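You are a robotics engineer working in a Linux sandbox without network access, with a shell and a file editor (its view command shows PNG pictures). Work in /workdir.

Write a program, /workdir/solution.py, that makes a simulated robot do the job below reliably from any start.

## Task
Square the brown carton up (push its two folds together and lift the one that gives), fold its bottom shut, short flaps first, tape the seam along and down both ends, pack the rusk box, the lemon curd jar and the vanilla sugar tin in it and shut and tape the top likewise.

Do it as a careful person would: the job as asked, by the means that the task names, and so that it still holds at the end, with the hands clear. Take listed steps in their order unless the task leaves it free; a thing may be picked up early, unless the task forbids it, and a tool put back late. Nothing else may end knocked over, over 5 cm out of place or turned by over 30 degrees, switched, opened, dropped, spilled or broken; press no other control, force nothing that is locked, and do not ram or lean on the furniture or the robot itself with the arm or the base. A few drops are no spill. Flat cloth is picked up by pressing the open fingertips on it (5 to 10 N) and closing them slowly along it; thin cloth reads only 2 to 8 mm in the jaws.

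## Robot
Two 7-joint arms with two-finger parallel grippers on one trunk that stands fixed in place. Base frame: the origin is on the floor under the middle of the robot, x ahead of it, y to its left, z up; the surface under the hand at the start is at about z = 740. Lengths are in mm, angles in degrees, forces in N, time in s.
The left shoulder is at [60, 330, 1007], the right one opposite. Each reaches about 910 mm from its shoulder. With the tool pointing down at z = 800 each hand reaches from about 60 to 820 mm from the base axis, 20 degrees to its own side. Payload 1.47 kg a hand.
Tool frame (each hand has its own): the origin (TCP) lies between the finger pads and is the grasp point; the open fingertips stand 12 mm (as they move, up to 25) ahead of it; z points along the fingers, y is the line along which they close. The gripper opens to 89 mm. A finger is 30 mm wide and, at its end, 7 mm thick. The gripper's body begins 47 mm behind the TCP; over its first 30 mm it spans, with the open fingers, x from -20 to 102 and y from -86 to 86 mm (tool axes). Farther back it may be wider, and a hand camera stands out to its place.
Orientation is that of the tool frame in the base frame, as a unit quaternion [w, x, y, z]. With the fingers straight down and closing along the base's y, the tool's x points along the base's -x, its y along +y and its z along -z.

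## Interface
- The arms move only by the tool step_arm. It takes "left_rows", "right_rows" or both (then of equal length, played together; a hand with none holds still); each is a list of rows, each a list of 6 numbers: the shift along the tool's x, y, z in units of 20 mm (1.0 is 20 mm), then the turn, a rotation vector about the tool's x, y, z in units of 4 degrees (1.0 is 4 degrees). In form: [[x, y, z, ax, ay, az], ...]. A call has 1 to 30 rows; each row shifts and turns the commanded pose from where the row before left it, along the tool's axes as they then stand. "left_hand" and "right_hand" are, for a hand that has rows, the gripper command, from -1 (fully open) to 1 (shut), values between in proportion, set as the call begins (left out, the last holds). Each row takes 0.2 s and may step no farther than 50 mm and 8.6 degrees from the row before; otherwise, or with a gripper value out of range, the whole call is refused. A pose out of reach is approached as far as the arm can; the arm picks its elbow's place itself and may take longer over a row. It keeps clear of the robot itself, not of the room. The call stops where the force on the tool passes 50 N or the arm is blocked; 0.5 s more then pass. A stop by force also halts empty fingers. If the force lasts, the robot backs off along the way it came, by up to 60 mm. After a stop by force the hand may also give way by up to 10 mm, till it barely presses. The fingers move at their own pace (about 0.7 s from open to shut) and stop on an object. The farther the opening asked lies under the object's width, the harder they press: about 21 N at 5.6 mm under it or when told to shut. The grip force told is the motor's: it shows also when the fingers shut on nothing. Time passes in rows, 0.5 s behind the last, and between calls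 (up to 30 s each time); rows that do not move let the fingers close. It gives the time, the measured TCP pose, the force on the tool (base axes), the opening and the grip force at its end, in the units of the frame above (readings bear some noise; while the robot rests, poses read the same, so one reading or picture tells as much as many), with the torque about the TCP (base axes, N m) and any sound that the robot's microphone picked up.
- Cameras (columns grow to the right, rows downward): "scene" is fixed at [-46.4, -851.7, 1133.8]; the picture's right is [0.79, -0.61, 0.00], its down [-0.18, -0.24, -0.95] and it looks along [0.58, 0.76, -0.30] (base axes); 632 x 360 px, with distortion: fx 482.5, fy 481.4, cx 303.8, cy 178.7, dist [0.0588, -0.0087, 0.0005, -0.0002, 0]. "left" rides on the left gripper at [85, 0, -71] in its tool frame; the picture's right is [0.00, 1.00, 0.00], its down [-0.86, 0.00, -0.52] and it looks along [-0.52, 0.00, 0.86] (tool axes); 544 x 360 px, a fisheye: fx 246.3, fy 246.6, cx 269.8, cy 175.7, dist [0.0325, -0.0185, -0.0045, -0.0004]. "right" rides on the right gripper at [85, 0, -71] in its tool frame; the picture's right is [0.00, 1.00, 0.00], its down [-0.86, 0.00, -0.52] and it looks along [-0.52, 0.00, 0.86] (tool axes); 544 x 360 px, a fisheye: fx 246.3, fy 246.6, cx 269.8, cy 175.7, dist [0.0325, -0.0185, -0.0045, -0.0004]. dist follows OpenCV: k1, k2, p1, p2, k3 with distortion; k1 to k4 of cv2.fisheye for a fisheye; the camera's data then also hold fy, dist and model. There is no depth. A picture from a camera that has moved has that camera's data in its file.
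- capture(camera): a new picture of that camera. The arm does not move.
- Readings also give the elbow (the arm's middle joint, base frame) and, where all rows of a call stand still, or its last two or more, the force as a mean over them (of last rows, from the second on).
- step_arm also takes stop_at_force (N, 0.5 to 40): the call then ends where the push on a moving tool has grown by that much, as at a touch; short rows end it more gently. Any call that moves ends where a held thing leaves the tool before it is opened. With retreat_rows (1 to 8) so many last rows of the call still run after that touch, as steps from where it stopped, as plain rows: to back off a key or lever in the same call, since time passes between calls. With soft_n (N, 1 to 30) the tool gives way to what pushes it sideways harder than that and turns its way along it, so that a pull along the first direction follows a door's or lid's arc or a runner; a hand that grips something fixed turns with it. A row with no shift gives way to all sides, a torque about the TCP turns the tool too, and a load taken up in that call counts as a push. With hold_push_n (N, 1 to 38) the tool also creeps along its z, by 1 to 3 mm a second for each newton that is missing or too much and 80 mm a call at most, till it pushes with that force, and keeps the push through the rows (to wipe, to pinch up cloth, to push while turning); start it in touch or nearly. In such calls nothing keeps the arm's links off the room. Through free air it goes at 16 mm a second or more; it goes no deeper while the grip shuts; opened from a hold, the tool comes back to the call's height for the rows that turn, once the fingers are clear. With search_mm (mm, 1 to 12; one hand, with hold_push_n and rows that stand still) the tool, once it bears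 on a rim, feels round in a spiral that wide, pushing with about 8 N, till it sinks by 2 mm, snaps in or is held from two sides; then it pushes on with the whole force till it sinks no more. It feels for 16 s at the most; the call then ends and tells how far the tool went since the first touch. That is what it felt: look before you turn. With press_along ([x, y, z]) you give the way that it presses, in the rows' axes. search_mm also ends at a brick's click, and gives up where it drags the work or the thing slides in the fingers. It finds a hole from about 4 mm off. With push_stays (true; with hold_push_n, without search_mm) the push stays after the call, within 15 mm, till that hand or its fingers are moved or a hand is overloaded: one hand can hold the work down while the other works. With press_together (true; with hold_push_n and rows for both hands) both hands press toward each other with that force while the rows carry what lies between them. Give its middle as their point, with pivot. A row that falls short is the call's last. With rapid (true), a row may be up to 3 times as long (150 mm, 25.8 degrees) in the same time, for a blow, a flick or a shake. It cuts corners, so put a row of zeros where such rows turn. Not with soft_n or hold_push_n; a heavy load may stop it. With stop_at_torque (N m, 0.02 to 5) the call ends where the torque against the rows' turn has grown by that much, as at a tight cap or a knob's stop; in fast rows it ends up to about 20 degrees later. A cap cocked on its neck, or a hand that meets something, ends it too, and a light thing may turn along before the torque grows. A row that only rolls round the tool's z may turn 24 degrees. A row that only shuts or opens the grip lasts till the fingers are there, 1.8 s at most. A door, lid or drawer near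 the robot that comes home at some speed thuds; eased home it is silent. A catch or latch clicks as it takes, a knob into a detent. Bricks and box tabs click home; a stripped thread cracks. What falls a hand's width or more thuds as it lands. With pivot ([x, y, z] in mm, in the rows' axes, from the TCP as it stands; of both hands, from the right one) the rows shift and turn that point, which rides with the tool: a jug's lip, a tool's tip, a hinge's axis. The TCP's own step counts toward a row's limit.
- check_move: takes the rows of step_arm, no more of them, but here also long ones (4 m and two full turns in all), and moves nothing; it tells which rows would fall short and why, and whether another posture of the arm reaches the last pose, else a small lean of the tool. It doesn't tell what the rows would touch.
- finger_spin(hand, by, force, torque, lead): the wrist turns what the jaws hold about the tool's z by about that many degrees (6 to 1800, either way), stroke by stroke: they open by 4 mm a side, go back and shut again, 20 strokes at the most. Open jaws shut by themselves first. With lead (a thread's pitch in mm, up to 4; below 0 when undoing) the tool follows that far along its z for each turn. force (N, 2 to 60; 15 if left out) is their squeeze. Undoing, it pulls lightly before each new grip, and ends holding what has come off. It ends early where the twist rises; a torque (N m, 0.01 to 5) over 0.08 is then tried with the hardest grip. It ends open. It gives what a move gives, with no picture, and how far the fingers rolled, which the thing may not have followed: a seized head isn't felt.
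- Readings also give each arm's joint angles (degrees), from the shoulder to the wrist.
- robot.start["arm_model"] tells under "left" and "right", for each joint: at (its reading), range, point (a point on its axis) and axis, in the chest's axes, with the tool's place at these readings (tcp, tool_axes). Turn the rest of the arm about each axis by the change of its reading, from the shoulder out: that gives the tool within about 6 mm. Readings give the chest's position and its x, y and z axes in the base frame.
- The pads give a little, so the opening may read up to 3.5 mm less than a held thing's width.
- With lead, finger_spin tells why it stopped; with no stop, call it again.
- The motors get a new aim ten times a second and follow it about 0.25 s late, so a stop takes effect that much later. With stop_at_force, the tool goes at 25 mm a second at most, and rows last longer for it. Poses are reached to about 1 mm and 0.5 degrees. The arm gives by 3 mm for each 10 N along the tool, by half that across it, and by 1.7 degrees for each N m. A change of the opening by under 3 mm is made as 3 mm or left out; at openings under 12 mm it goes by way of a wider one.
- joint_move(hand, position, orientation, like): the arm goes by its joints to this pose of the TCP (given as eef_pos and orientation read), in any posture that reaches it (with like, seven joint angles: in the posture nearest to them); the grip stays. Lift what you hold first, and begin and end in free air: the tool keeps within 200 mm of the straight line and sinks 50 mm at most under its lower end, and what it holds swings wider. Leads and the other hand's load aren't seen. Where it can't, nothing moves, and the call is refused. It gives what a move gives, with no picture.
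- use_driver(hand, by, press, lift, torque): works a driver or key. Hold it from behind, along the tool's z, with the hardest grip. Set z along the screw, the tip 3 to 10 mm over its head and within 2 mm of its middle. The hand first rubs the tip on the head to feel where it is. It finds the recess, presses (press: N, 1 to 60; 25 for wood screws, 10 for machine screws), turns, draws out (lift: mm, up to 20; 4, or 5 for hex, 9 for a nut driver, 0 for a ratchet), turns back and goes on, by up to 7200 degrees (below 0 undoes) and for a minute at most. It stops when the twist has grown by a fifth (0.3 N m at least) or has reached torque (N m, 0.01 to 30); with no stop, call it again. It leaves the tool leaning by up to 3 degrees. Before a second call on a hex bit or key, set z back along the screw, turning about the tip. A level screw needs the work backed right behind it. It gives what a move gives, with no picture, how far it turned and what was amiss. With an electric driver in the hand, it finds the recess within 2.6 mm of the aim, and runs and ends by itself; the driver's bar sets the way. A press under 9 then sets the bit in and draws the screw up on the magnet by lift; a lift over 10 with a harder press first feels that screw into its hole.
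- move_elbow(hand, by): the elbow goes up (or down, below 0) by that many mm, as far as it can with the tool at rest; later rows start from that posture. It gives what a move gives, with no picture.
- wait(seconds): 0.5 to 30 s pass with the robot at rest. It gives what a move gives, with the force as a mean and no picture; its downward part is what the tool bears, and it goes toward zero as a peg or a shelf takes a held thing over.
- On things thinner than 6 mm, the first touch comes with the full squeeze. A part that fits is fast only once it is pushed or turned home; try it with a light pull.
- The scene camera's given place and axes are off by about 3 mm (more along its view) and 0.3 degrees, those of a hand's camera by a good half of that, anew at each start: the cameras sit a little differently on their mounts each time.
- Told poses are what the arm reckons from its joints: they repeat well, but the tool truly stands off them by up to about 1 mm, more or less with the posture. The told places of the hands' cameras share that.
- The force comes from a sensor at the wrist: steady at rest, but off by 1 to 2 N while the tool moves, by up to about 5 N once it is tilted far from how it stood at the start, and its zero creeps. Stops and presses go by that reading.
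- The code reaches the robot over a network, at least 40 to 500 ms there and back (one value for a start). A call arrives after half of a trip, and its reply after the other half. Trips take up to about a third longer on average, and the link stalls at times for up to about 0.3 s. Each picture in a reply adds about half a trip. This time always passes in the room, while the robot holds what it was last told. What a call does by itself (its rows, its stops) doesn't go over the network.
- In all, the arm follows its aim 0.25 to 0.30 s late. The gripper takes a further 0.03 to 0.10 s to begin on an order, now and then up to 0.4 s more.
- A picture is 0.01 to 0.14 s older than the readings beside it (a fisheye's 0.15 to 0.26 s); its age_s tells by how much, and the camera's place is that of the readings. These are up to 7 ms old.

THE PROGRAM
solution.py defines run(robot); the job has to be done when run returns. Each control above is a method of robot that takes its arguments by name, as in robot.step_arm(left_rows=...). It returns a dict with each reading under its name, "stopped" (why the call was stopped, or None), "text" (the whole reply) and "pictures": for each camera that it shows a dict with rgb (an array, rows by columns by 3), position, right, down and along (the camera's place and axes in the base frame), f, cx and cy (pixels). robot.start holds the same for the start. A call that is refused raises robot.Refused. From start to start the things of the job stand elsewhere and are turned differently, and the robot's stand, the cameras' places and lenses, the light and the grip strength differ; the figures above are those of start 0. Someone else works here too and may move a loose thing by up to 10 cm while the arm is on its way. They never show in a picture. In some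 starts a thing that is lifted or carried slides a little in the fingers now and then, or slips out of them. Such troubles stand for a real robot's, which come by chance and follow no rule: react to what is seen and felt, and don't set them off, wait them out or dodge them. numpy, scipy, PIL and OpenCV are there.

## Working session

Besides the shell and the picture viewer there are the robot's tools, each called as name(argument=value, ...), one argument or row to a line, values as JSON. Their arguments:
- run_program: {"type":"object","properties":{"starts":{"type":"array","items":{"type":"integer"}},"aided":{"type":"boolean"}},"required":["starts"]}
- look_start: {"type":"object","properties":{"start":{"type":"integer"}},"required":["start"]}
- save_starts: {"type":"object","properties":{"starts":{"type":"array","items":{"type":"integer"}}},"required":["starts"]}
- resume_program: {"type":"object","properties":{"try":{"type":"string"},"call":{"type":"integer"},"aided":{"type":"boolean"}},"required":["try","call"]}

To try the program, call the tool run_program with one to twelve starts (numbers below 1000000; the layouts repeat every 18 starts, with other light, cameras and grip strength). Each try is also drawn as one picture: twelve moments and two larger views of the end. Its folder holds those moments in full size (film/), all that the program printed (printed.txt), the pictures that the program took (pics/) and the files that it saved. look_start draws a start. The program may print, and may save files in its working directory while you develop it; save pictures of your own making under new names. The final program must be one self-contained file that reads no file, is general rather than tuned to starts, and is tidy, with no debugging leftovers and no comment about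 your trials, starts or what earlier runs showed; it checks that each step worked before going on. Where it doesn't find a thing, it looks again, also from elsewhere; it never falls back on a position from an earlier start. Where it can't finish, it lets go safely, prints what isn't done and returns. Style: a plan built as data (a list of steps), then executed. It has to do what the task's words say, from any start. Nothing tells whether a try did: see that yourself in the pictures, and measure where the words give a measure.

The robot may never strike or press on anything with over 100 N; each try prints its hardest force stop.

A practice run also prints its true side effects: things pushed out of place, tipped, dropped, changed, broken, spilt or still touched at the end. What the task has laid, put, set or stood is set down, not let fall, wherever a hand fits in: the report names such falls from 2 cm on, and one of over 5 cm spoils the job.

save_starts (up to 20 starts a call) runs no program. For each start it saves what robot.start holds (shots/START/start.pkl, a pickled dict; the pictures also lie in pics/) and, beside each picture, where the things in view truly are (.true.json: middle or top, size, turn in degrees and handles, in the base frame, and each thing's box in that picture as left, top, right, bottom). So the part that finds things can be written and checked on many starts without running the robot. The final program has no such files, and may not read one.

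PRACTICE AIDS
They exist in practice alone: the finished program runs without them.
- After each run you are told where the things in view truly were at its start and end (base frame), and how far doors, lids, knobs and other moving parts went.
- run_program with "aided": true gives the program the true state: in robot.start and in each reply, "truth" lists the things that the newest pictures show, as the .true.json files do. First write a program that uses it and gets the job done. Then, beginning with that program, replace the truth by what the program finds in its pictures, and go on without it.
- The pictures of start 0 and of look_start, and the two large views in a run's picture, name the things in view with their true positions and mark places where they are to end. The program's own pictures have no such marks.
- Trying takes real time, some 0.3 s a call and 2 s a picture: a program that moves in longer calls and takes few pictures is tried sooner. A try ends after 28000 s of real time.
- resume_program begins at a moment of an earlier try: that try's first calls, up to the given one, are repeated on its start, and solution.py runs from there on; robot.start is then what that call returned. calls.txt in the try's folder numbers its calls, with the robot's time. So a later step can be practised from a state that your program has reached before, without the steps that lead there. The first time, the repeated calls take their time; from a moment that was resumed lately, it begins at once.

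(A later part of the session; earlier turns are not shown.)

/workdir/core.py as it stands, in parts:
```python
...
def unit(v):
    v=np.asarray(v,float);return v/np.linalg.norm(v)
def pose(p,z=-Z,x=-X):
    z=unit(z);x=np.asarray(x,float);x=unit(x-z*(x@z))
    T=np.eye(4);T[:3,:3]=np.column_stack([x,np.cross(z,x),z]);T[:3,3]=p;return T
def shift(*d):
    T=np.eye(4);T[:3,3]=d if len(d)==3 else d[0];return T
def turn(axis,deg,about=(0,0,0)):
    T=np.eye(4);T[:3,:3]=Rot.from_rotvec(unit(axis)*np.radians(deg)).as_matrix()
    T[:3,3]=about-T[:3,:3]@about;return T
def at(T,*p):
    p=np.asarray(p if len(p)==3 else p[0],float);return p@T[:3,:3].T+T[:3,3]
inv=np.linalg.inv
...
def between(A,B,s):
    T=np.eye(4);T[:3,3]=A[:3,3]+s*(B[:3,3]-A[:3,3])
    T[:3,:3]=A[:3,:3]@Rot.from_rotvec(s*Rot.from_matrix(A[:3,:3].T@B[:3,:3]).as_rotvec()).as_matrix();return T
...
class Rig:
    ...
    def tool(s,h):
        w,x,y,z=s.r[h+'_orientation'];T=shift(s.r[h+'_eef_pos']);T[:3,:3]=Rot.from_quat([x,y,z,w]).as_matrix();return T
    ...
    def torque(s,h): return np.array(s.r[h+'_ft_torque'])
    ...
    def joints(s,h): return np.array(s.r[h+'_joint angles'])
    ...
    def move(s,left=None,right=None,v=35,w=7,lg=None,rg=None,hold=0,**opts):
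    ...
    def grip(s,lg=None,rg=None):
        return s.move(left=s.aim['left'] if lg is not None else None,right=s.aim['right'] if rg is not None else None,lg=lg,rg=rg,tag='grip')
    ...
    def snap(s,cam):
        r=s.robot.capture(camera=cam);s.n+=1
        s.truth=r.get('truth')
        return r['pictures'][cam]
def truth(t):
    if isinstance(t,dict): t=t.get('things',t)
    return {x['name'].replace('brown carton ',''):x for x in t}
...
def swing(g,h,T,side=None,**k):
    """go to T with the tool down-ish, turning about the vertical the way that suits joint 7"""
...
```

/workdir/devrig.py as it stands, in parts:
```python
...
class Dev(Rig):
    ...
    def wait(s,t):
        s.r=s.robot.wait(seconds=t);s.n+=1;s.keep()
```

```bash
cd /workdir; cat core.py devrig.py kin.py cam.py viz.py lay.py montage.py
```

```text
import re
import numpy as np
from scipy.spatial.transform import Rotation as Rot
HANDS=('left','right')
X,Y,Z=np.eye(3)
def unit(v):
    v=np.asarray(v,float);return v/np.linalg.norm(v)
def pose(p,z=-Z,x=-X):
    z=unit(z);x=np.asarray(x,float);x=unit(x-z*(x@z))
    T=np.eye(4);T[:3,:3]=np.column_stack([x,np.cross(z,x),z]);T[:3,3]=p;return T
def shift(*d):
    T=np.eye(4);T[:3,3]=d if len(d)==3 else d[0];return T
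def turn(axis,deg,about=(0,0,0)):
    T=np.eye(4);T[:3,:3]=Rot.from_rotvec(unit(axis)*np.radians(deg)).as_matrix()
    T[:3,3]=about-T[:3,:3]@about;return T
def at(T,*p):
    p=np.asarray(p if len(p)==3 else p[0],float);return p@T[:3,:3].T+T[:3,3]
inv=np.linalg.inv
def gap(A,B):
    return np.linalg.norm(B[:3,3]-A[:3,3]),np.degrees(Rot.from_matrix(A[:3,:3].T@B[:3,:3]).magnitude())
def between(A,B,s):
    T=np.eye(4);T[:3,3]=A[:3,3]+s*(B[:3,3]-A[:3,3])
    T[:3,:3]=A[:3,:3]@Rot.from_rotvec(s*Rot.from_matrix(A[:3,:3].T@B[:3,:3]).as_rotvec()).as_matrix();return T
def tip_len(w):
    return float(np.interp(w,[0,20,45,67,80,89],[24.6,25,23.7,20,16,12.4]))
class Rig:
    def __init__(s,robot):
        s.robot=robot;s.r=robot.start;s.verbose=True;s.n=0
        s.aim={h:s.tool(h) for h in HANDS}
    def tool(s,h):
        w,x,y,z=s.r[h+'_orientation'];T=shift(s.r[h+'_eef_pos']);T[:3,:3]=Rot.from_quat([x,y,z,w]).as_matrix();return T
    def force(s,h): return np.array(s.r[h+'_force'])
    def torque(s,h): return np.array(s.r[h+'_ft_torque'])
    def width(s,h): return s.r[h+'_width']
    def joints(s,h): return np.array(s.r[h+'_joint angles'])
    def rep(s,hs,tag=''):
        r=s.r
        print(f"#{s.n} t{r['clock']} {tag}",*[f"{h[0]}:{r[h+'_eef_pos']} F{r[h+'_force']} w{r[h+'_width']}" for h in hs],(r['stopped'] or '')[:70],r.get('sound') or '')
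    def play(s,paths,grips={},tag='',**opts):
        n=len(next(iter(paths.values())));i=0
        while i<n:
            args=dict(opts)
            for h,path in paths.items():
                A=s.aim[h];rows=[]
                for B in path[i:i+30]:
                    D=inv(A)@B;A=B
                    rows.append([*map(float,D[:3,3]/20),*map(float,Rot.from_matrix(D[:3,:3]).as_rotvec(degrees=True)/4)])
                args[h+'_rows']=rows;s.aim[h]=A
                if h in grips: args[h+'_hand']=float(np.clip(1-grips[h]/44.4,-1,1))
            s.r=s.robot.step_arm(**args);s.n+=1;why=s.r['stopped']
            if s.verbose or why: s.rep(paths,tag)
            short=False
            for h in paths:
                d,a=gap(s.aim[h],s.tool(h))
                if why or 'hold_push_n' in opts or 'soft_n' in opts: s.aim[h]=s.tool(h)
                elif d>4+0.8*np.linalg.norm(s.force(h)) or a>2.5+3*np.linalg.norm(s.torque(h)):
                    print('   SHORT',h,round(d,1),round(a,1),s.joints(h));s.aim[h]=s.tool(h);short=True
            if why and 'left the tool' in why:
                m=re.search(r'row (\d+)',why);j=i+(int(m.group(1)) if m else min(30,n-i))
                near=lambda k:sum(d+3*a for d,a in (gap(s.aim[h],paths[h][k]) for h in paths))
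                i=min(range(max(i,j-4),min(j+1,n)),key=near);continue
            if why or short: return False
            i+=30
        return True
    def move(s,left=None,right=None,v=35,w=7,lg=None,rg=None,hold=0,**opts):
        ways={h:[s.aim[h]]+(list(p) if isinstance(p,list) else [p]) for h,p in zip(HANDS,(left,right)) if p is not None}
        legs=max(map(len,ways.values()))
        for way in ways.values(): way+=[way[-1]]*(legs-len(way))
        cost=[max(max(d/v,a/w) for d,a in (gap(way[k],way[k+1]) for way in ways.values())) for k in range(legs-1)]
        paths={h:[] for h in ways}
        for k,c in enumerate(cost):
            n=max(1,int(np.ceil(c-1e-6)))
            for h,way in ways.items(): paths[h]+=[between(way[k],way[k+1],(i+1)/n) for i in range(n)]
        for h in paths: paths[h]+=[paths[h][-1]]*hold
        return s.play(paths,{h:g for h,g in zip(HANDS,(lg,rg)) if g is not None},**opts)
    def grip(s,lg=None,rg=None):
        return s.move(left=s.aim['left'] if lg is not None else None,right=s.aim['right'] if rg is not None else None,lg=lg,rg=rg,tag='grip')
    def jump(s,h,T,like=None):
        x,y,z,w=Rot.from_matrix(T[:3,:3]).as_quat()
        a=dict(hand=h,position=[float(v) for v in T[:3,3]],orientation=[float(v) for v in (w,x,y,z)])
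        if like is not None: a['like']=[float(v) for v in like]
        s.r=s.robot.joint_move(**a);s.n+=1;s.aim[h]=T.copy()
        if s.verbose: s.rep([h],'jump');print('    ',s.joints(h))
    def snap(s,cam):
        r=s.robot.capture(camera=cam);s.n+=1
        s.truth=r.get('truth')
        return r['pictures'][cam]
def truth(t):
    if isinstance(t,dict): t=t.get('things',t)
    return {x['name'].replace('brown carton ',''):x for x in t}
def show(t):
    T=truth(t)
    c=T.get('brown carton')
    print('   TRUE',(c['centre'],c['yaw'],c['tilt']) if c else '',' '.join(f"{''.join(w[0] for w in k.split()) if 'bottom' not in k else k[0]+'Bf'}={x['now']:.0f}" for k,x in sorted(T.items()) if 'now' in x))
    return T
def swing(g,h,T,side=None,**k):
    """go to T with the tool down-ish, turning about the vertical the way that suits joint 7"""
    A=g.aim[h];sg=1 if h=='left' else -1
    def ang(M):
        x=M[:3,0]+M[:3,2]*0;a=np.degrees(np.arctan2(x[1],x[0]))*sg
        return (a+200)%360-200
    a0,a1=ang(A),ang(T);n=int(abs(a1-a0)//80)+1
    B=T@turn(Z,sg*(a1-a0))
    return [between(A,B,(i+1)/n)@turn(Z,-sg*(a1-a0)*(i+1)/n) for i in range(n)]
import pickle,os
from core import *
class Dev(Rig):
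    def __init__(s,robot,resume=None):
        s.log={}
        Rig.__init__(s,robot);s.start=robot.start;s.mem={}
        if resume:
            d=pickle.load(open(f'/workdir/runs/{resume[0]}/aims.pkl','rb'))
            s.start=d['start'];s.n=resume[1];s.log={k:v for k,v in d['log'].items() if k<=s.n}
            s.aim,s.mem=pickle.loads(s.log[s.n])
    def keep(s):
        s.log[s.n]=pickle.dumps((s.aim,s.mem))
        pickle.dump({'start':{k:v for k,v in s.start.items() if k!='pictures'},'log':s.log},open('aims.pkl','wb'))
    def play(s,*a,**k):
        r=Rig.play(s,*a,**k);s.keep();return r
    def jump(s,*a,**k):
        Rig.jump(s,*a,**k);s.keep()
    def wait(s,t):
        s.r=s.robot.wait(seconds=t);s.n+=1;s.keep()
from core import *
class Arm:
    def __init__(s,start,h):
        m=start['arm_model'][h];s.h=h
        C=shift(start['chest position']);C[:3,:3]=np.array(start['chest axes']).T
        s.q0=np.array(m['at']);s.lim=np.array(m['range']);s.pt=at(C,np.array(m['point']));s.ax=np.array(m['axis'])@C[:3,:3].T
        s.ax/=np.linalg.norm(s.ax,axis=1)[:,None]
        T=shift(m['tcp']);T[:3,:3]=Rot.from_matrix(np.array(m['tool_axes']).T).as_matrix();s.T0=C@T
        s.K=[np.cross(np.eye(3),a) for a in s.ax]
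    def fk(s,q):
        R=np.eye(3);t=np.zeros(3);P=np.zeros((7,3));A=np.zeros((7,3))
        for i,a in enumerate(np.radians(q-s.q0)):
            P[i]=R@s.pt[i]+t;A[i]=R@s.ax[i];K=s.K[i]
            R=R@(np.eye(3)+np.sin(a)*K+(1-np.cos(a))*K@K);t=P[i]-R@s.pt[i]
        M=shift(t);M[:3,:3]=R
        return M@s.T0,P,A
    def ik(s,T,q,it=60,lift=0):
        q=np.array(q,float)
        for k in range(it):
            F,P,A=s.fk(q)
            e=np.r_[(T[:3,3]-F[:3,3])/300,Rot.from_matrix(T[:3,:3]@F[:3,:3].T).as_rotvec()]
            if np.linalg.norm(e)<1e-3 and (not lift or k>it-10): break
            J=np.vstack([np.cross(A,F[:3,3]-P).T/300,A.T])
            Ji=J.T@np.linalg.inv(J@J.T+1e-3*np.eye(6));d=Ji@e
            if lift and k<=it-10:
                gz=np.r_[np.cross(A[:3],P[3]-P[:3])[:,2]/300,np.zeros(4)];d+=(np.eye(7)-Ji@J)@gz*lift
            d*=min(1,0.3/np.abs(d).max())
            q=np.clip(q+np.degrees(d),s.lim[:,0]+2,s.lim[:,1]-2)
        return q,gap(s.fk(q)[0],T)
import numpy as np, json, cv2
from PIL import Image
def load(path):
    d=json.load(open(path.replace('.png','.json')))
    for k in ['position','right','down','along','dist']: d[k]=np.array(d[k],float)
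    d['rgb']=np.array(Image.open(path).convert('RGB'))
    return d
def project(c,P):
    P=np.asarray(P,float);D=P-c['position']
    x,y,z=D@c['right'],D@c['down'],D@c['along']
    k=c['dist']
    if c['model']=='fisheye':
        r=np.hypot(x,y)+1e-9;t=np.arctan2(r,z);t2=t*t
        td=t*(1+k[0]*t2+k[1]*t2**2+k[2]*t2**3+k[3]*t2**4)
        td=np.where(t>1.35,10,td)
        u,v=x/r*td,y/r*td
    else:
        a,b=x/z,y/z;r2=a*a+b*b;s=1+k[0]*r2+k[1]*r2*r2+k[4]*r2**3
        u=a*s+2*k[2]*a*b+k[3]*(r2+2*a*a);v=b*s+k[2]*(r2+2*b*b)+2*k[3]*a*b
    return np.stack([c['cx']+c['f']*u,c['cy']+c['fy']*v],-1)
def rays(c,uv):
    uv=np.asarray(uv,float);u=(uv[...,0]-c['cx'])/c['f'];v=(uv[...,1]-c['cy'])/c['fy'];k=c['dist']
    if c['model']=='fisheye':
        td=np.hypot(u,v)+1e-9;t=td.copy()
        for _ in range(12):
            t2=t*t;t=td/(1+k[0]*t2+k[1]*t2**2+k[2]*t2**3+k[3]*t2**4)
        x,y,z=np.sin(t)*u/td,np.sin(t)*v/td,np.cos(t)
    else:
        x,y=u.copy(),v.copy()
        for _ in range(10):
            r2=x*x+y*y;s=1+k[0]*r2+k[1]*r2*r2;x,y=u/s,v/s
        z=np.ones_like(x)
    d=x[...,None]*c['right']+y[...,None]*c['down']+z[...,None]*c['along']
    return d/np.linalg.norm(d,axis=-1,keepdims=True)
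def hit(c,uv,z):
    d=rays(c,uv);return c['position']+d*((z-c['position'][2])/d[...,2])[...,None]
def plane(c,o,eu,ev,w,h,s=1.0):
    U,V=np.meshgrid(np.arange(w)*s,np.arange(h)*s)
    P=np.asarray(o,float)+U[...,None]*np.asarray(eu,float)+V[...,None]*np.asarray(ev,float)
    m=project(c,P).astype(np.float32)
    return cv2.remap(c['rgb'],m[...,0],m[...,1],cv2.INTER_CUBIC)
def tri(obs):
    A=np.zeros((3,3));b=np.zeros(3)
    for c,uv in obs:
        d=rays(c,uv);M=np.eye(3)-np.outer(d,d);A+=M;b+=M@c['position']
    return np.linalg.solve(A,b)
from cam import *
from montage import montage
from PIL import ImageDraw
def gridp(c,o,eu,ev,u0,u1,v0,v1,s,step=20,gain=1.4):
    o,eu,ev=map(lambda a:np.array(a,float),(o,eu,ev))
    im=Image.fromarray(plane(c,o+eu*u0+ev*v1,eu,-ev,int((u1-u0)/s),int((v1-v0)/s),s))
    im=Image.eval(im,lambda v:min(255,int(v*gain)));d=ImageDraw.Draw(im)
    us=range(int(np.ceil(u0/step)*step),int(u1),step);vs=range(int(np.ceil(v0/step)*step),int(v1),step)
    for x in us:
        for y in vs:
            u,v=(x-u0)/s,(v1-y)/s;d.ellipse([u-1,v-1,u+1,v+1],fill=(0,255,255))
        d.text(((x-u0)/s,0),str(x),fill=(255,0,0))
    for y in vs: d.text((0,(v1-y)/s-5),str(y),fill=(255,0,0))
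    return im
import json,pickle,numpy as np
from core import *
def things(s):
    T={}
    for c in ['scene','left','right']:
        for t in json.load(open(f'/workdir/shots/{s}/pics/000_{c}.true.json'))['things']: T[t['name']]=t
    return T
def fr(t,z=740): return shift(*t['centre'][:2],z)@turn(Z,t['yaw'])
import sys
from PIL import Image, ImageDraw
def montage(files,out,cols=2,scale=1.0,labels=True):
    ims=[Image.open(f).convert('RGB') if isinstance(f,str) else f for f in files]
    ims=[i.resize((int(i.width*scale),int(i.height*scale)),Image.LANCZOS) for i in ims]
    w=max(i.width for i in ims);h=max(i.height for i in ims)
    rows=(len(ims)+cols-1)//cols
    M=Image.new('RGB',(w*cols,h*rows))
    d=ImageDraw.Draw(M)
    for k,i in enumerate(ims):
        M.paste(i,((k%cols)*w,(k//cols)*h))
        if labels and isinstance(files[k],str): d.text(((k%cols)*w+3,(k//cols)*h+3),files[k][-32:],fill=(255,255,0))
    M.save(out)
if __name__=='__main__':
    montage(sys.argv[4:],sys.argv[1],int(sys.argv[2]),float(sys.argv[3]))
```

```bash
cd /workdir; cat runs/014_start3/solution.py; cat runs/014_start3/printed.txt; echo ------; cat runs/011_start3/solution.py; echo -----; cat runs/013_start3/solution.py
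```

```text
import sys,time; sys.path.insert(0,'/workdir')
from devrig import *
from kin import Arm
def run(robot):
    g=Dev(robot)
    c=truth(robot.start['truth'])['red tape gun']
    G=shift(*c['centre'][:2],769.5)@turn(Z,c['yaw'])@shift(141.5,-50.5,0)
    H=pose([-192,33,3],-Z,X)
    g.mem['G']=G
    g.move(right=swing(g,'right',shift(0,0,120)@G@H),rg=50)
    g.move(right=G@H,v=15);g.snap('right')
    g.grip(rg=0);print(g.r['right_finger_force'],g.joints('right'))
    g.move(right=shift(0,0,60)@G@H,v=8,hold=3);print(g.torque('right'));g.snap('right')
    g.move(right=shift(60,0,250)@G@H,v=20,hold=3)
    def gun(p,d,phi):
        d=unit(d);a=np.radians(phi);x=-(Z*np.cos(a)+d*np.sin(a))
        return pose(p,np.cross(Z,d),x)
    T=gun([700,-330,850],-X,20)@H
    g.move(right=swing(g,'right',pose([500,-380,1050],-Z,-Y)),v=20);print(g.joints('right'))
    g.move(right=T,v=20,w=5,hold=3);print(g.joints('right'),g.torque('right'))
    g.snap('right');g.snap('scene');print([t for t in g.truth if 'gun' in t['name']]);print(at(g.tool('right')@inv(H),-141.5,50.5,0))
    for h in HANDS: print(g.r[h+'_elbow'])
#1 t5.5  r:[370.8, -484.5, 893.2] F[-0.1, 0.2, -0.1] w49.9  
#2 t7.8  r:[371.0, -484.5, 773.2] F[0.1, -0.2, 0.3] w49.9  
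#4 t9.4 grip r:[371.1, -484.7, 773.5] F[-0.8, 0.3, 1.0] w22.0  
20.4 [  8.9   1.2 -35.  154.3   1.2  24.6 -42.4]
#5 t12.4  r:[371.6, -484.8, 833.4] F[-0.3, 0.0, -2.9] w22.0  
[-0.12  0.04  0.02]
#7 t16.1  r:[431.0, -485.0, 1023.9] F[0.2, 0.3, -4.3] w22.0  
#8 t20.1  r:[500.4, -380.4, 1050.1] F[0.0, -0.1, -4.2] w22.0  
[  4.1  -7.3  -9.8 111.1  -1.4  76.   84.4]
#9 t25.3  r:[665.3, -333.6, 1041.6] F[-0.1, -0.5, -5.8] w22.0  
[-21.1  47.9  -6.5  69.   81.9 114.3  40.4] [-0.1   0.35 -0.01]
[{'name': 'red tape gun', 'centre': [727.0, -276.0, 915.0], 'size': [307.0, 125.0, 58.0], 'yaw': 56.0, 'tilt': 115, 'foot_top_z': [752.0, 1078.0], 'handles': [[684.0, -316.0, 989.0]]}]
[ 699.02063187 -331.00508597 1000.10680287]
[-20.9, 393.9, 1285.9]
[292.8, -427.1, 1164.9]
------
import sys,time; sys.path.insert(0,'/workdir')
from devrig import *
def run(robot):
    g=Dev(robot);g.verbose=False
    c=truth(robot.start['truth'])['brown carton']
    C=shift(*c['centre'][:2],740)@turn(Z,c['yaw'])
    W=60;tl=tip_len(W)
    def L(u,z,t=0): return C@shift(u,0,z+max(0,30*np.sin(np.radians(t))))@turn(Y,-t)@pose([-15,0,tl],-Z,-X)
    def R(u,z,t=0): return C@shift(u,0,z)@turn(Y,t)@pose([15,0,tl-10],-Z,X)
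    def st(tag):
        o=f'#{g.n} '+tag
        for h in HANDS:
            M=inv(C)@g.tool(h);p=at(M,-15,0,tl);F=C[:3,:3].T@g.force(h)
            o+=f" | {h[0]} u{p[0]:.1f} z{p[2]:.1f} F{F[0]:.1f},{F[2]:.1f}"
        g.snap('scene');T=truth(g.truth)
        c=T.get('brown carton')
        print(o,'|',(at(inv(C),c['centre']).round(),c['tilt']) if c else '','ang',[T[k]['now'] for k in ('left wall','back wall') if k in T],g.r['stopped'] or '')
    g.move(swing(g,'left',L(-116,150)),swing(g,'right',R(266,150)),lg=W,rg=W)
    tL,tR=6,-12
    g.move(L(-116,1,tL),R(266,11,tR),v=20)
    g.move(L(-110+20,1,tL),R(260-12,11,tR),v=2,hold=1)
    def arc(th):
        a=np.radians(th);return 110+150*np.cos(a)+3.3*np.sin(a)*1,3.3+150*np.sin(a)+2
    def both(th):
        k=np.interp(th,[2,9,16,30],[1,1,0.55,0.12]);u,z=arc(th)
        return L(-110+20*k-3.3*np.sin(np.radians(th)),1,np.interp(th,[35,90],[6,32])),R(u-12*k,z,np.interp(th,[10,40],[tR,0]))
    prev=2
    for th in [9,16,30,60,90]:
        ths=np.linspace(prev,th,5)[1:];prev=th
        P=[both(t) for t in ths]
        g.move([p[0] for p in P],[p[1] for p in P],v=2 if th<20 else 8,hold=2);st(str(th))
    g.move(L(-150,100,20),R(170,200),v=20);st('free')
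    g.move(left=L(-200,300,0));st('free')
-----
import sys,time; sys.path.insert(0,'/workdir')
from devrig import *
def run(robot):
    g=Dev(robot,('011_start3',13));g.verbose=False
    c=truth(g.start['truth'])['brown carton']
    C=shift(*c['centre'][:2],740)@turn(Z,c['yaw'])
    W=60;tl=tip_len(W)
    def L(u,z,t=0): return C@shift(u,0,z+max(0,30*np.sin(np.radians(t))))@turn(Y,-t)@pose([-15,0,tl],-Z,-X)
    def R(u,z,t=0): return C@shift(u,0,z)@turn(Y,t)@pose([15,0,tl-10],-Z,X)
    def E(u,z,t=0): return C@shift(u,0,z)@turn(Y,t)@pose([0,0,tl],-Z,X)
    def st(tag):
        o=f'#{g.n} '+tag
        for h in HANDS:
            M=inv(C)@g.tool(h);p=at(M,-15 if h=='left' else 0,0,tl);F=C[:3,:3].T@g.force(h)
            o+=f" | {h[0]} u{p[0]:.1f} z{p[2]:.1f} F{F[0]:.1f},{F[2]:.1f}"
        g.snap('scene');T=truth(g.truth)
        c=T.get('brown carton')
        print(o,'|',(at(inv(C),c['centre']).round(),c['yaw'],c['tilt']) if c else '','ang',[T[k]['now'] for k in ('left wall','back wall') if k in T],g.r['stopped'] or '')
    def arc(th):
        a=np.radians(th);return 110+150*np.cos(a)+3.3*np.sin(a)*1,3.3+150*np.sin(a)+2
    LL=lambda t:L(-110+2.5-3.3*np.sin(np.radians(t)),1,np.interp(t,[45,90],[6,32]))
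    ts=np.arange(85,20,-5)
    g.move([LL(t) for t in ts],[R(*arc(t)) for t in ts],v=10,hold=1);st('rest')
    g.move(right=R(290,90));g.move(right=E(290,100,60))
    def arc2(th):
        a=np.radians(th);b=a/2;k=np.interp(th,[25,35,60,80,95],[-8,3,1,0,0]);return 110+150*np.cos(a)-k*np.cos(b)+1.5,3.3+150*np.sin(a)-k*np.sin(b)+2.5
    lean=lambda t:np.interp(t,[30,70,95,110],[60,50,15,0])
    g.move(right=E(*arc2(25),60),v=10)
    dip=lambda t:np.interp(t,[75,95],[0,5])
    def go(a,b,left=False):
        ts=np.linspace(a,b,int(abs(b-a)/4)+2)[1:]
        g.move([LL(t) for t in ts] if left else None,[E(arc2(t)[0],arc2(t)[1]-dip(t),lean(t)) for t in ts],v=8,hold=1);st(str(b))
    go(25,45,1);go(45,70,1);go(70,95,1)
    g.move(left=[L(-150,10,32),L(-200,200,20),L(-260,300,0)],v=20);st('left off')
    go(95,115);go(115,145);go(145,110);go(110,95)
    g.move(right=E(110,200),v=3);st('free')
    g.wait(10);st('free')
    g.snap('left');g.snap('right')
```

```bash
cd /workdir; python montage.py tmp/m.png 2 1.3 runs/014_start3/pics/004_right.png runs/014_start3/pics/008_right.png runs/014_start3/pics/014_right.png runs/014_start3/pics/015_scene.png
```

```text
(no output)
```

View /workdir/tmp/m.png

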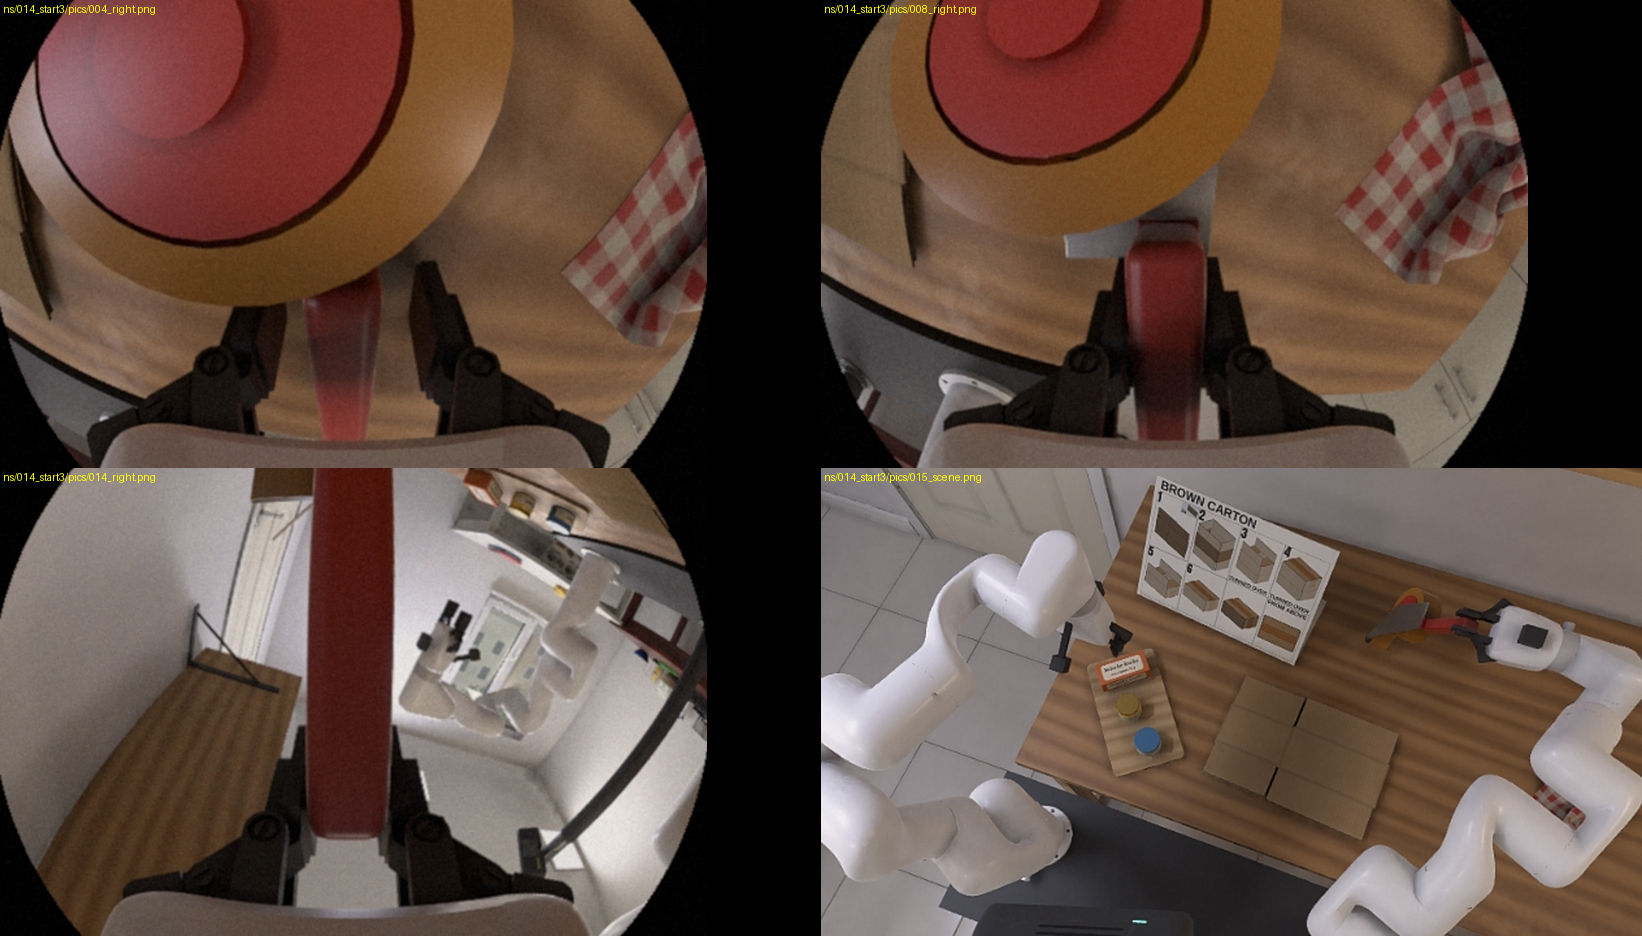

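View /workdir/runs/014_start3/film.png

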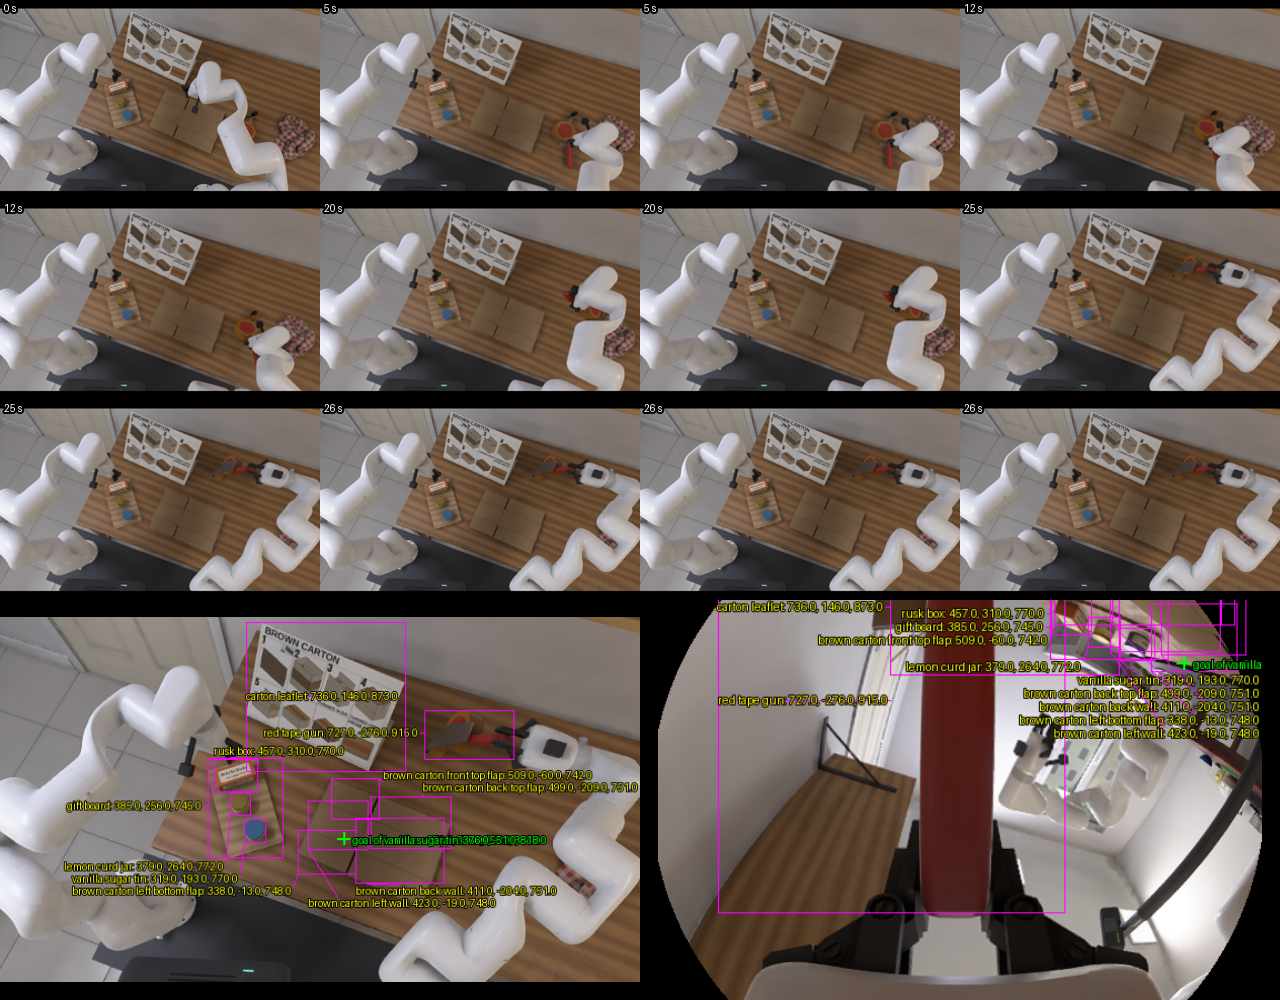

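```bash
cd /workdir
cat > solution.py <<'E'
import sys,time; sys.path.insert(0,'/workdir')
from devrig import *
from kin import Arm
def run(robot):
    g=Dev(robot)
    c=truth(robot.start['truth'])['red tape gun'];print(c)
    G=shift(*c['centre'][:2],769.5)@turn(Z,c['yaw'])@shift(141.5,-50.5,0)
    a=np.radians(47)
    H=pose([-196,33,0],[np.sin(a),0,-np.cos(a)],X)
    g.mem['G']=G
    g.move(right=swing(g,'right',shift(0,0,160)@G@pose([-150,33,0],-Z,X)),rg=40)
    g.move(right=shift(0,0,80)@G@H);print(g.joints('right'))
    g.move(right=shift(0,0,25)@G@H,v=15);g.snap('right')
    g.move(right=shift(0,0,-8)@G@H,v=2,stop_at_force=4);print(g.torque('right'),g.joints('right'))
    g.snap('right')
    g.grip(rg=0);print(g.r['right_finger_force'],g.torque('right'))
    H=inv(G)@g.tool('right');g.mem['H']=H;print(H.round(2))
    def st():
        g.snap('right');print(g.torque('right'),[(t['centre'],t['yaw'],t['tilt'],t['handles']) for t in g.truth if 'gun' in t['name']],at(g.tool('right')@inv(H),-141.5,50.5,0).round())
    st()
    g.move(right=shift(0,0,60)@G@H,v=8,hold=3);st()
    g.move(right=shift(60,0,200)@G@H,v=20,hold=3);st()
    g.wait(5);st()
    def gun(p,d,phi):
        d=unit(d);a=np.radians(phi);x=-(Z*np.cos(a)+d*np.sin(a))
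        return pose(p,np.cross(Z,d),x)
    T=gun([700,-330,850],-X,20)@H
    g.move(right=between(g.aim['right'],T,.5),v=20,w=5,hold=3);print(g.joints('right'));st()
    g.move(right=T,v=20,w=5,hold=3);print(g.joints('right'));st()
    g.snap('scene')
E
```

```text
(no output)
```

run_program(
  starts=[3],
  aided=true,
)

```text
start 3: the program ran to its end; ended at 37 s after 19 calls; force stops 0; side effects: tape gun is still touched; picture: runs/015_start3/film.png
truly, at the start (base frame, mm): brown carton middle [421.0, -54.0, 742.0], turned -94.0 degrees; rusk box middle [457.0, 310.0, 770.0], turned -50.0 degrees; brown carton inside top [376.0, -51.0, 818.0], turned -94.0 degrees; lemon curd jar middle [379.0, 264.0, 772.0], turned -53.0 degrees; vanilla sugar tin middle [319.0, 193.0, 770.0], turned -53.0 degrees; brown carton back wall middle [411.0, -204.0, 751.0], turned to 178.0 degrees (shut 90.0, open 0.0); brown carton back top flap middle [499.0, -209.0, 751.0], turned to 0.0 degrees (shut 90.0, open 0.0); brown carton front top flap middle [509.0, -60.0, 742.0], turned to 0.0 degrees (shut 90.0, open 0.0); brown carton left wall middle [423.0, -19.0, 748.0], turned to 2.0 degrees (shut 90.0, open 0.0); brown carton left top flap middle [508.0, -25.0, 748.0], turned to 0.0 degrees (shut 90.0, open 0.0); brown carton back bottom flap middle [322.0, -198.0, 751.0], turned to 0.0 degrees (shut 90.0, open 0.0); gift board middle [385.0, 256.0, 745.0], turned -53.0 degrees; brown carton front bottom flap middle [332.0, -48.0, 742.0], turned to 0.0 degrees (shut 90.0, open 0.0); brown carton left bottom flap middle [338.0, -13.0, 748.0], turned to 0.0 degrees (shut 90.0, open 0.0); red tape gun middle [416.0, -454.0, 769.0], turned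 15.0 degrees; carton leaflet middle [736.0, 146.0, 873.0], turned -97.0 degrees
truly, at the end (base frame, mm): brown carton middle [421.0, -54.0, 742.0], turned -94.0 degrees; rusk box middle [457.0, 310.0, 770.0], turned -50.0 degrees; brown carton inside top [376.0, -51.0, 818.0], turned -94.0 degrees; lemon curd jar middle [379.0, 264.0, 772.0], turned -53.0 degrees; vanilla sugar tin middle [319.0, 193.0, 770.0], turned -53.0 degrees; red tape gun middle [698.0, -330.0, 1003.0], turned -2.0 degrees; gift board middle [385.0, 256.0, 745.0], turned -53.0 degrees; brown carton right top flap middle [493.0, -244.0, 744.0], turned to -0.0 degrees (shut 90.0, open 0.0); brown carton back top flap middle [499.0, -209.0, 751.0], turned to 0.0 degrees (shut 90.0, open 0.0); brown carton right wall middle [408.0, -239.0, 744.0], turned to 2.0 degrees (shut 90.0, open 0.0); brown carton back wall middle [411.0, -204.0, 751.0], turned to 178.0 degrees (shut 90.0, open 0.0); carton leaflet middle [736.0, 146.0, 873.0], turned -97.0 degrees; brown carton front top flap middle [509.0, -60.0, 742.0], turned to 0.0 degrees (shut 90.0, open 0.0); brown carton left bottom flap middle [338.0, -13.0, 748.0], turned to 0.0 degrees (shut 90.0, open 0.0); brown carton left wall middle [423.0, -19.0, 748.0], turned to 2.0 degrees (shut 90.0, open 0.0)
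truly, parts that move: brown carton back wall turns from 90 (shut) to 0 (open) degrees: 178 at the start, 178 to 178 on the way, 178 at the end; brown carton back top flap turns from 90 (shut) to 0 (open) degrees: 0 at the start, 0 to 0 on the way, 0 at the end; brown carton front top flap turns from 90 (shut) to 0 (open) degrees: 0 at the start, 0 to 0 on the way, 0 at the end; brown carton left wall turns from 90 (shut) to 0 (open) degrees: 2 at the start, 2 to 2 on the way, 2 at the end; brown carton left top flap turns from 90 (shut) to 0 (open) degrees: 0 at the start, 0 to 0 on the way, 0 at the end; brown carton back bottom flap turns from 90 (shut) to 0 (open) degrees: 0 at the start, 0 to 0 on the way, 0 at the end; brown carton front bottom flap turns from 90 (shut) to 0 (open) degrees: 0 at the start, 0 to 0 on the way, 0 at the end; brown carton left bottom flap turns from 90 (shut) to 0 (open) degrees: 0 at the start, 0 to 0 on the way, 0 at the end
{'name': 'red tape gun', 'centre': [416.0, -454.0, 769.0], 'size': [307.0, 125.0, 58.0], 'yaw': 15.0, 'tilt': 0, 'foot_top_z': [740.0, 798.0], 'handles': [[330.0, -494.0, 769.0]]}
#1 t5.5  r:[412.0, -473.6, 929.2] F[0.0, -0.2, 0.5] w40.5  
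#2 t7.8  r:[367.5, -484.7, 848.9] F[0.5, 0.4, -0.4] w40.5  
[ 19.2 -46.6 -80.2 174.3  -6.3   2.6 -71.1]
#3 t9.3  r:[368.2, -485.5, 793.7] F[0.3, 0.4, 0.0] w40.5  
#5 t13.6  r:[367.1, -486.4, 767.6] F[1.1, 0.2, 1.8] w40.5 stopped in row 16 (right hand): the force on the tool changed by as mu 
[-0.09  0.23 -0.03] [  46.8  -50.  -112.3  170.9   -5.8  -14.8  -85.1]
#7 t15.3 grip r:[367.8, -485.4, 768.3] F[-0.9, 1.2, 3.3] w22.0  
20.0 [-0.12  0.24 -0.06]
[[   0.69    0.      0.73 -196.18]
 [   0.     -1.      0.     32.65]
 [   0.73    0.     -0.69   -1.2 ]
 [   0.      0.      0.      1.  ]]
[-0.12  0.24 -0.06] [([416.0, -455.0, 769.0], 15.0, 1, [[330.0, -495.0, 768.0]])] [ 416. -454.  770.]
#9 t18.5  r:[367.7, -484.3, 827.2] F[0.1, 0.3, -4.7] w22.0  
[-0.19  0.24 -0.05] [([416.0, -454.0, 829.0], 15.0, 1, [[330.0, -494.0, 827.0]])] [ 416. -453.  828.]
#11 t21.7  r:[426.6, -485.2, 968.3] F[0.1, 0.5, -4.4] w22.0  
[-0.22  0.29 -0.07] [([475.0, -454.0, 970.0], 15.0, 1, [[389.0, -495.0, 968.0]])] [ 475. -454.  970.]
[-0.2   0.25 -0.05] [([475.0, -454.0, 970.0], 15.0, 1, [[389.0, -495.0, 968.0]])] [ 475. -454.  970.]
#15 t31.9  r:[544.7, -406.8, 1008.1] F[0.2, -0.2, -4.5] w22.0  
[ 30.  -12.6 -46.5 127.7  27.   46.4   0. ]
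[0.02 0.33 0.01] [([599.0, -402.0, 990.0], -9.0, 47, [[512.0, -401.0, 1029.0]])] [ 599. -402.  990.]
#17 t35.9  r:[662.2, -329.3, 1048.0] F[0.1, -0.3, -4.9] w22.0  
[ 19.3  24.3 -45.2  89.6  64.7  84.6  43.9]
[0.08 0.21 0.01] [([698.0, -331.0, 1003.0], -2.0, 89, [[649.0, -329.0, 1085.0]])] [ 698. -330. 1003.]
```

```bash
cd /workdir
cat > solution.py <<'E'
import sys,time; sys.path.insert(0,'/workdir')
from devrig import *
from kin import Arm
def run(robot):
    g=Dev(robot,('015_start3',17));H=g.mem['H']
    def st(tag=''):
        g.snap('left');print('   ',tag,g.torque('right'),[(t['name'],t['centre'],t['yaw'],t['tilt']) for t in g.truth if 'tape' in t['name']],at(g.tool('right')@inv(H),-141.5,50.5,0).round())
    def gun(p,d,phi):
        d=unit(d);a=np.radians(phi);x=-(Z*np.cos(a)+d*np.sin(a))
        return pose(p,np.cross(Z,d),x)@H
    g.move(right=gun([600,-400,800],-X,0),v=20,w=5)
    g.move(left=swing(g,'left',pose([520,-100,1000],-Z,Y)))
    g.move(left=pose([570,-300,815],[0,-1,-1],Y),v=25);print(g.joints('left'),g.joints('right'))
    st('air')
    g.move(right=gun([600,-400,770],-X,-20),v=20,w=5);st('near')
    g.move(right=gun([600,-400,745],-X,-20),v=2,stop_at_force=4);st('touch')
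    z=at(g.tool('right')@inv(H),0,0,0)[2];print(z)
    for x in [595,585,570,550,520]:
        g.move(right=gun([x,-400,z-2],-X,-20),v=3,hold=0);st(x)
    g.move(right=gun([490,-400,z+20],-X,-20),v=3);st('lift')
    g.move(right=gun([470,-400,z+40],-X,-45),v=3,w=3);st('tip')
    g.snap('scene');g.snap('right')
E
```

```text
(no output)
```

resume_program(
  try="015_start3",
  call=17,
  aided=true,
)

```text
start 3: the program ran to its end; ended at 77 s after 25 calls; force stops 0; side effects: tape gun is still touched; picture: runs/016_start3/film.png
truly, at the start (base frame, mm): brown carton middle [421.0, -54.0, 742.0], turned -94.0 degrees; rusk box middle [457.0, 310.0, 770.0], turned -50.0 degrees; brown carton inside top [376.0, -51.0, 818.0], turned -94.0 degrees; lemon curd jar middle [379.0, 264.0, 772.0], turned -53.0 degrees; vanilla sugar tin middle [319.0, 193.0, 770.0], turned -53.0 degrees; brown carton back wall middle [411.0, -204.0, 751.0], turned to 178.0 degrees (shut 90.0, open 0.0); brown carton back top flap middle [499.0, -209.0, 751.0], turned to 0.0 degrees (shut 90.0, open 0.0); brown carton front top flap middle [509.0, -60.0, 742.0], turned to 0.0 degrees (shut 90.0, open 0.0); brown carton left wall middle [423.0, -19.0, 748.0], turned to 2.0 degrees (shut 90.0, open 0.0); brown carton left top flap middle [508.0, -25.0, 748.0], turned to 0.0 degrees (shut 90.0, open 0.0); brown carton back bottom flap middle [322.0, -198.0, 751.0], turned to 0.0 degrees (shut 90.0, open 0.0); gift board middle [385.0, 256.0, 745.0], turned -53.0 degrees; brown carton front bottom flap middle [332.0, -48.0, 742.0], turned to 0.0 degrees (shut 90.0, open 0.0); brown carton left bottom flap middle [338.0, -13.0, 748.0], turned to 0.0 degrees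 (shut 90.0, open 0.0); red tape gun middle [416.0, -454.0, 769.0], turned 15.0 degrees; carton leaflet middle [736.0, 146.0, 873.0], turned -97.0 degrees
truly, at the end (base frame, mm): rusk box middle [457.0, 310.0, 770.0], turned -50.0 degrees; brown carton inside top [376.0, -51.0, 818.0], turned -94.0 degrees; vanilla sugar tin middle [319.0, 193.0, 770.0], turned -53.0 degrees; red tape gun middle [595.0, -401.0, 884.0], turned -179.0 degrees; brown carton right top flap middle [493.0, -244.0, 744.0], turned to -0.0 degrees (shut 90.0, open 0.0); brown carton back top flap middle [499.0, -209.0, 751.0], turned to 0.0 degrees (shut 90.0, open 0.0); brown carton right wall middle [408.0, -239.0, 744.0], turned to 2.0 degrees (shut 90.0, open 0.0); brown carton back wall middle [411.0, -204.0, 751.0], turned to 178.0 degrees (shut 90.0, open 0.0); brown carton front top flap middle [509.0, -60.0, 742.0], turned to 0.0 degrees (shut 90.0, open 0.0); brown carton right bottom flap middle [324.0, -233.0, 744.0], turned to -0.0 degrees (shut 90.0, open 0.0); brown carton back bottom flap middle [322.0, -198.0, 751.0], turned to 0.0 degrees (shut 90.0, open 0.0); brown carton left top flap middle [508.0, -25.0, 748.0], turned to 0.0 degrees (shut 90.0, open 0.0); brown carton left wall middle [423.0, -19.0, 748.0], turned to 2.0 degrees (shut 90.0, open 0.0); brown carton front bottom flap middle [332.0, -48.0, 742.0], turned to 0.0 degrees (shut 90.0, open 0.0); checked napkin middle [525.0, -694.0, 758.0], its own corners [[562.0, -661.0, 741.0], [621.0, -752.0, 741.0], [537.0, -791.0, 741.0], [395.0, -585.0, 741.0]], 28% lying open; brown carton left bottom flap middle [338.0, -13.0, 748.0], turned to 0.0 degrees (shut 90.0, open 0.0)
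truly, parts that move: brown carton back wall turns from 90 (shut) to 0 (open) degrees: 178 at the start, 178 to 178 on the way, 178 at the end; brown carton back top flap turns from 90 (shut) to 0 (open) degrees: 0 at the start, 0 to 0 on the way, 0 at the end; brown carton front top flap turns from 90 (shut) to 0 (open) degrees: 0 at the start, 0 to 0 on the way, 0 at the end; brown carton left wall turns from 90 (shut) to 0 (open) degrees: 2 at the start, 2 to 2 on the way, 2 at the end; brown carton left top flap turns from 90 (shut) to 0 (open) degrees: 0 at the start, 0 to 0 on the way, 0 at the end; brown carton back bottom flap turns from 90 (shut) to 0 (open) degrees: 0 at the start, 0 to 0 on the way, 0 at the end; brown carton front bottom flap turns from 90 (shut) to 0 (open) degrees: 0 at the start, 0 to 0 on the way, 0 at the end; brown carton left bottom flap turns from 90 (shut) to 0 (open) degrees: 0 at the start, 0 to 0 on the way, 0 at the end
#18 t37.6  r:[631.7, -399.3, 998.5] F[1.0, 0.0, -4.4] w22.0  
#19 t44.4  l:[488.6, -0.3, 1013.4] F[-0.2, 0.6, -0.1] w88.9  
#20 t47.3  l:[520.0, -100.7, 998.6] F[-0.4, 0.0, -0.5] w88.9  
#21 t51.2  l:[570.1, -299.9, 813.5] F[-1.0, 0.4, -0.5] w88.9  
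[ 33.3  67.   24.8  57.1  22.9  30.2 110.4] [  4.8  37.9 -43.3  74.3  60.1 104.4  52.9]
    air [0.08 0.12 0.  ] [('red tape gun', [650.0, -401.0, 944.0], -82.0, 89)] [ 650. -401.  944.]
#23 t53.3  r:[676.5, -399.9, 961.3] F[-0.3, -1.0, -4.5] w22.0  
   SHORT right 28.0 6.5 [-16.4  68.1 -31.2  21.5  67.  120.2  79.8]
    near [ 0.13  0.02 -0.06] [('red tape gun', [681.0, -400.0, 905.0], -177.0, 89)] [ 681. -401.  904.]
#25 t55.6  r:[677.4, -397.9, 953.5] F[0.0, -0.7, -4.8] w22.0  
   SHORT right 40.8 5.7 [-18.2  69.1 -21.2  19.7  58.4 118.5  82.1]
    touch [ 0.12  0.06 -0.01] [('red tape gun', [680.0, -400.0, 896.0], -178.0, 89)] [ 681. -399.  896.]
771.4808874017192
#27 t58.1  r:[676.0, -398.5, 949.8] F[-0.3, -0.6, -4.8] w22.0  
   SHORT right 18.2 4.7 [-18.2  68.6 -19.8  21.1  56.9 118.2  82.2]
    595 [ 0.11  0.03 -0.04] [('red tape gun', [679.0, -400.0, 893.0], -179.0, 89)] [ 679. -400.  892.]
#29 t59.9  r:[673.6, -399.0, 947.4] F[-0.2, -0.8, -4.9] w22.0  
   SHORT right 10.3 3.8 [-18.6  68.9 -17.8  20.9  54.9 118.4  83.1]
    585 [ 0.12  0.02 -0.04] [('red tape gun', [675.0, -400.0, 890.0], -178.0, 89)] [ 675. -400.  890.]
#31 t62.0  r:[664.5, -398.2, 942.3] F[-0.5, -0.7, -5.5] w22.0  
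    570 [ 0.16  0.02 -0.06] [('red tape gun', [664.0, -400.0, 886.0], -178.0, 89)] [ 664. -400.  885.]
#33 t64.4  r:[646.7, -398.8, 942.9] F[-0.1, -0.8, -4.9] w22.0  
    550 [ 0.14  0.03 -0.04] [('red tape gun', [646.0, -400.0, 886.0], -178.0, 89)] [ 646. -400.  885.]
#35 t67.5  r:[616.4, -399.4, 942.2] F[-0.1, -0.6, -4.6] w22.0  
    520 [ 0.09  0.03 -0.02] [('red tape gun', [616.0, -401.0, 885.0], -178.0, 89)] [ 616. -401.  885.]
#37 t71.2  r:[587.2, -398.4, 964.4] F[0.0, -0.9, -5.0] w22.0  
    lift [ 0.17  0.05 -0.03] [('red tape gun', [586.0, -400.0, 907.0], -178.0, 89)] [ 587. -400.  907.]
#39 t76.4  r:[613.4, -399.1, 937.6] F[0.3, -0.5, -5.0] w22.0  
   SHORT right 21.2 9.5 [-22.3  71.4  -1.5  19.3  39.7 129.6  96.7]
    tip [ 0.13 -0.01  0.  ] [('red tape gun', [595.0, -401.0, 884.0], -179.0, 89)] [ 596. -400.  883.]
```

```bash
cd /workdir; ls runs/016_start3/pics; python montage.py tmp/m.png 3 1.0 $(ls runs/016_start3/pics/0[2-9]*png | head -12)
```

```text
030_left.json
030_left.png
032_left.json
032_left.png
034_left.json
034_left.png
037_left.json
037_left.png
039_left.json
039_left.png
041_left.json
041_left.png
044_left.json
044_left.png
046_left.json
046_left.png
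049_left.json
049_left.png
052_left.json
052_left.png
053_scene.json
053_scene.png
054_right.json
054_right.png
```

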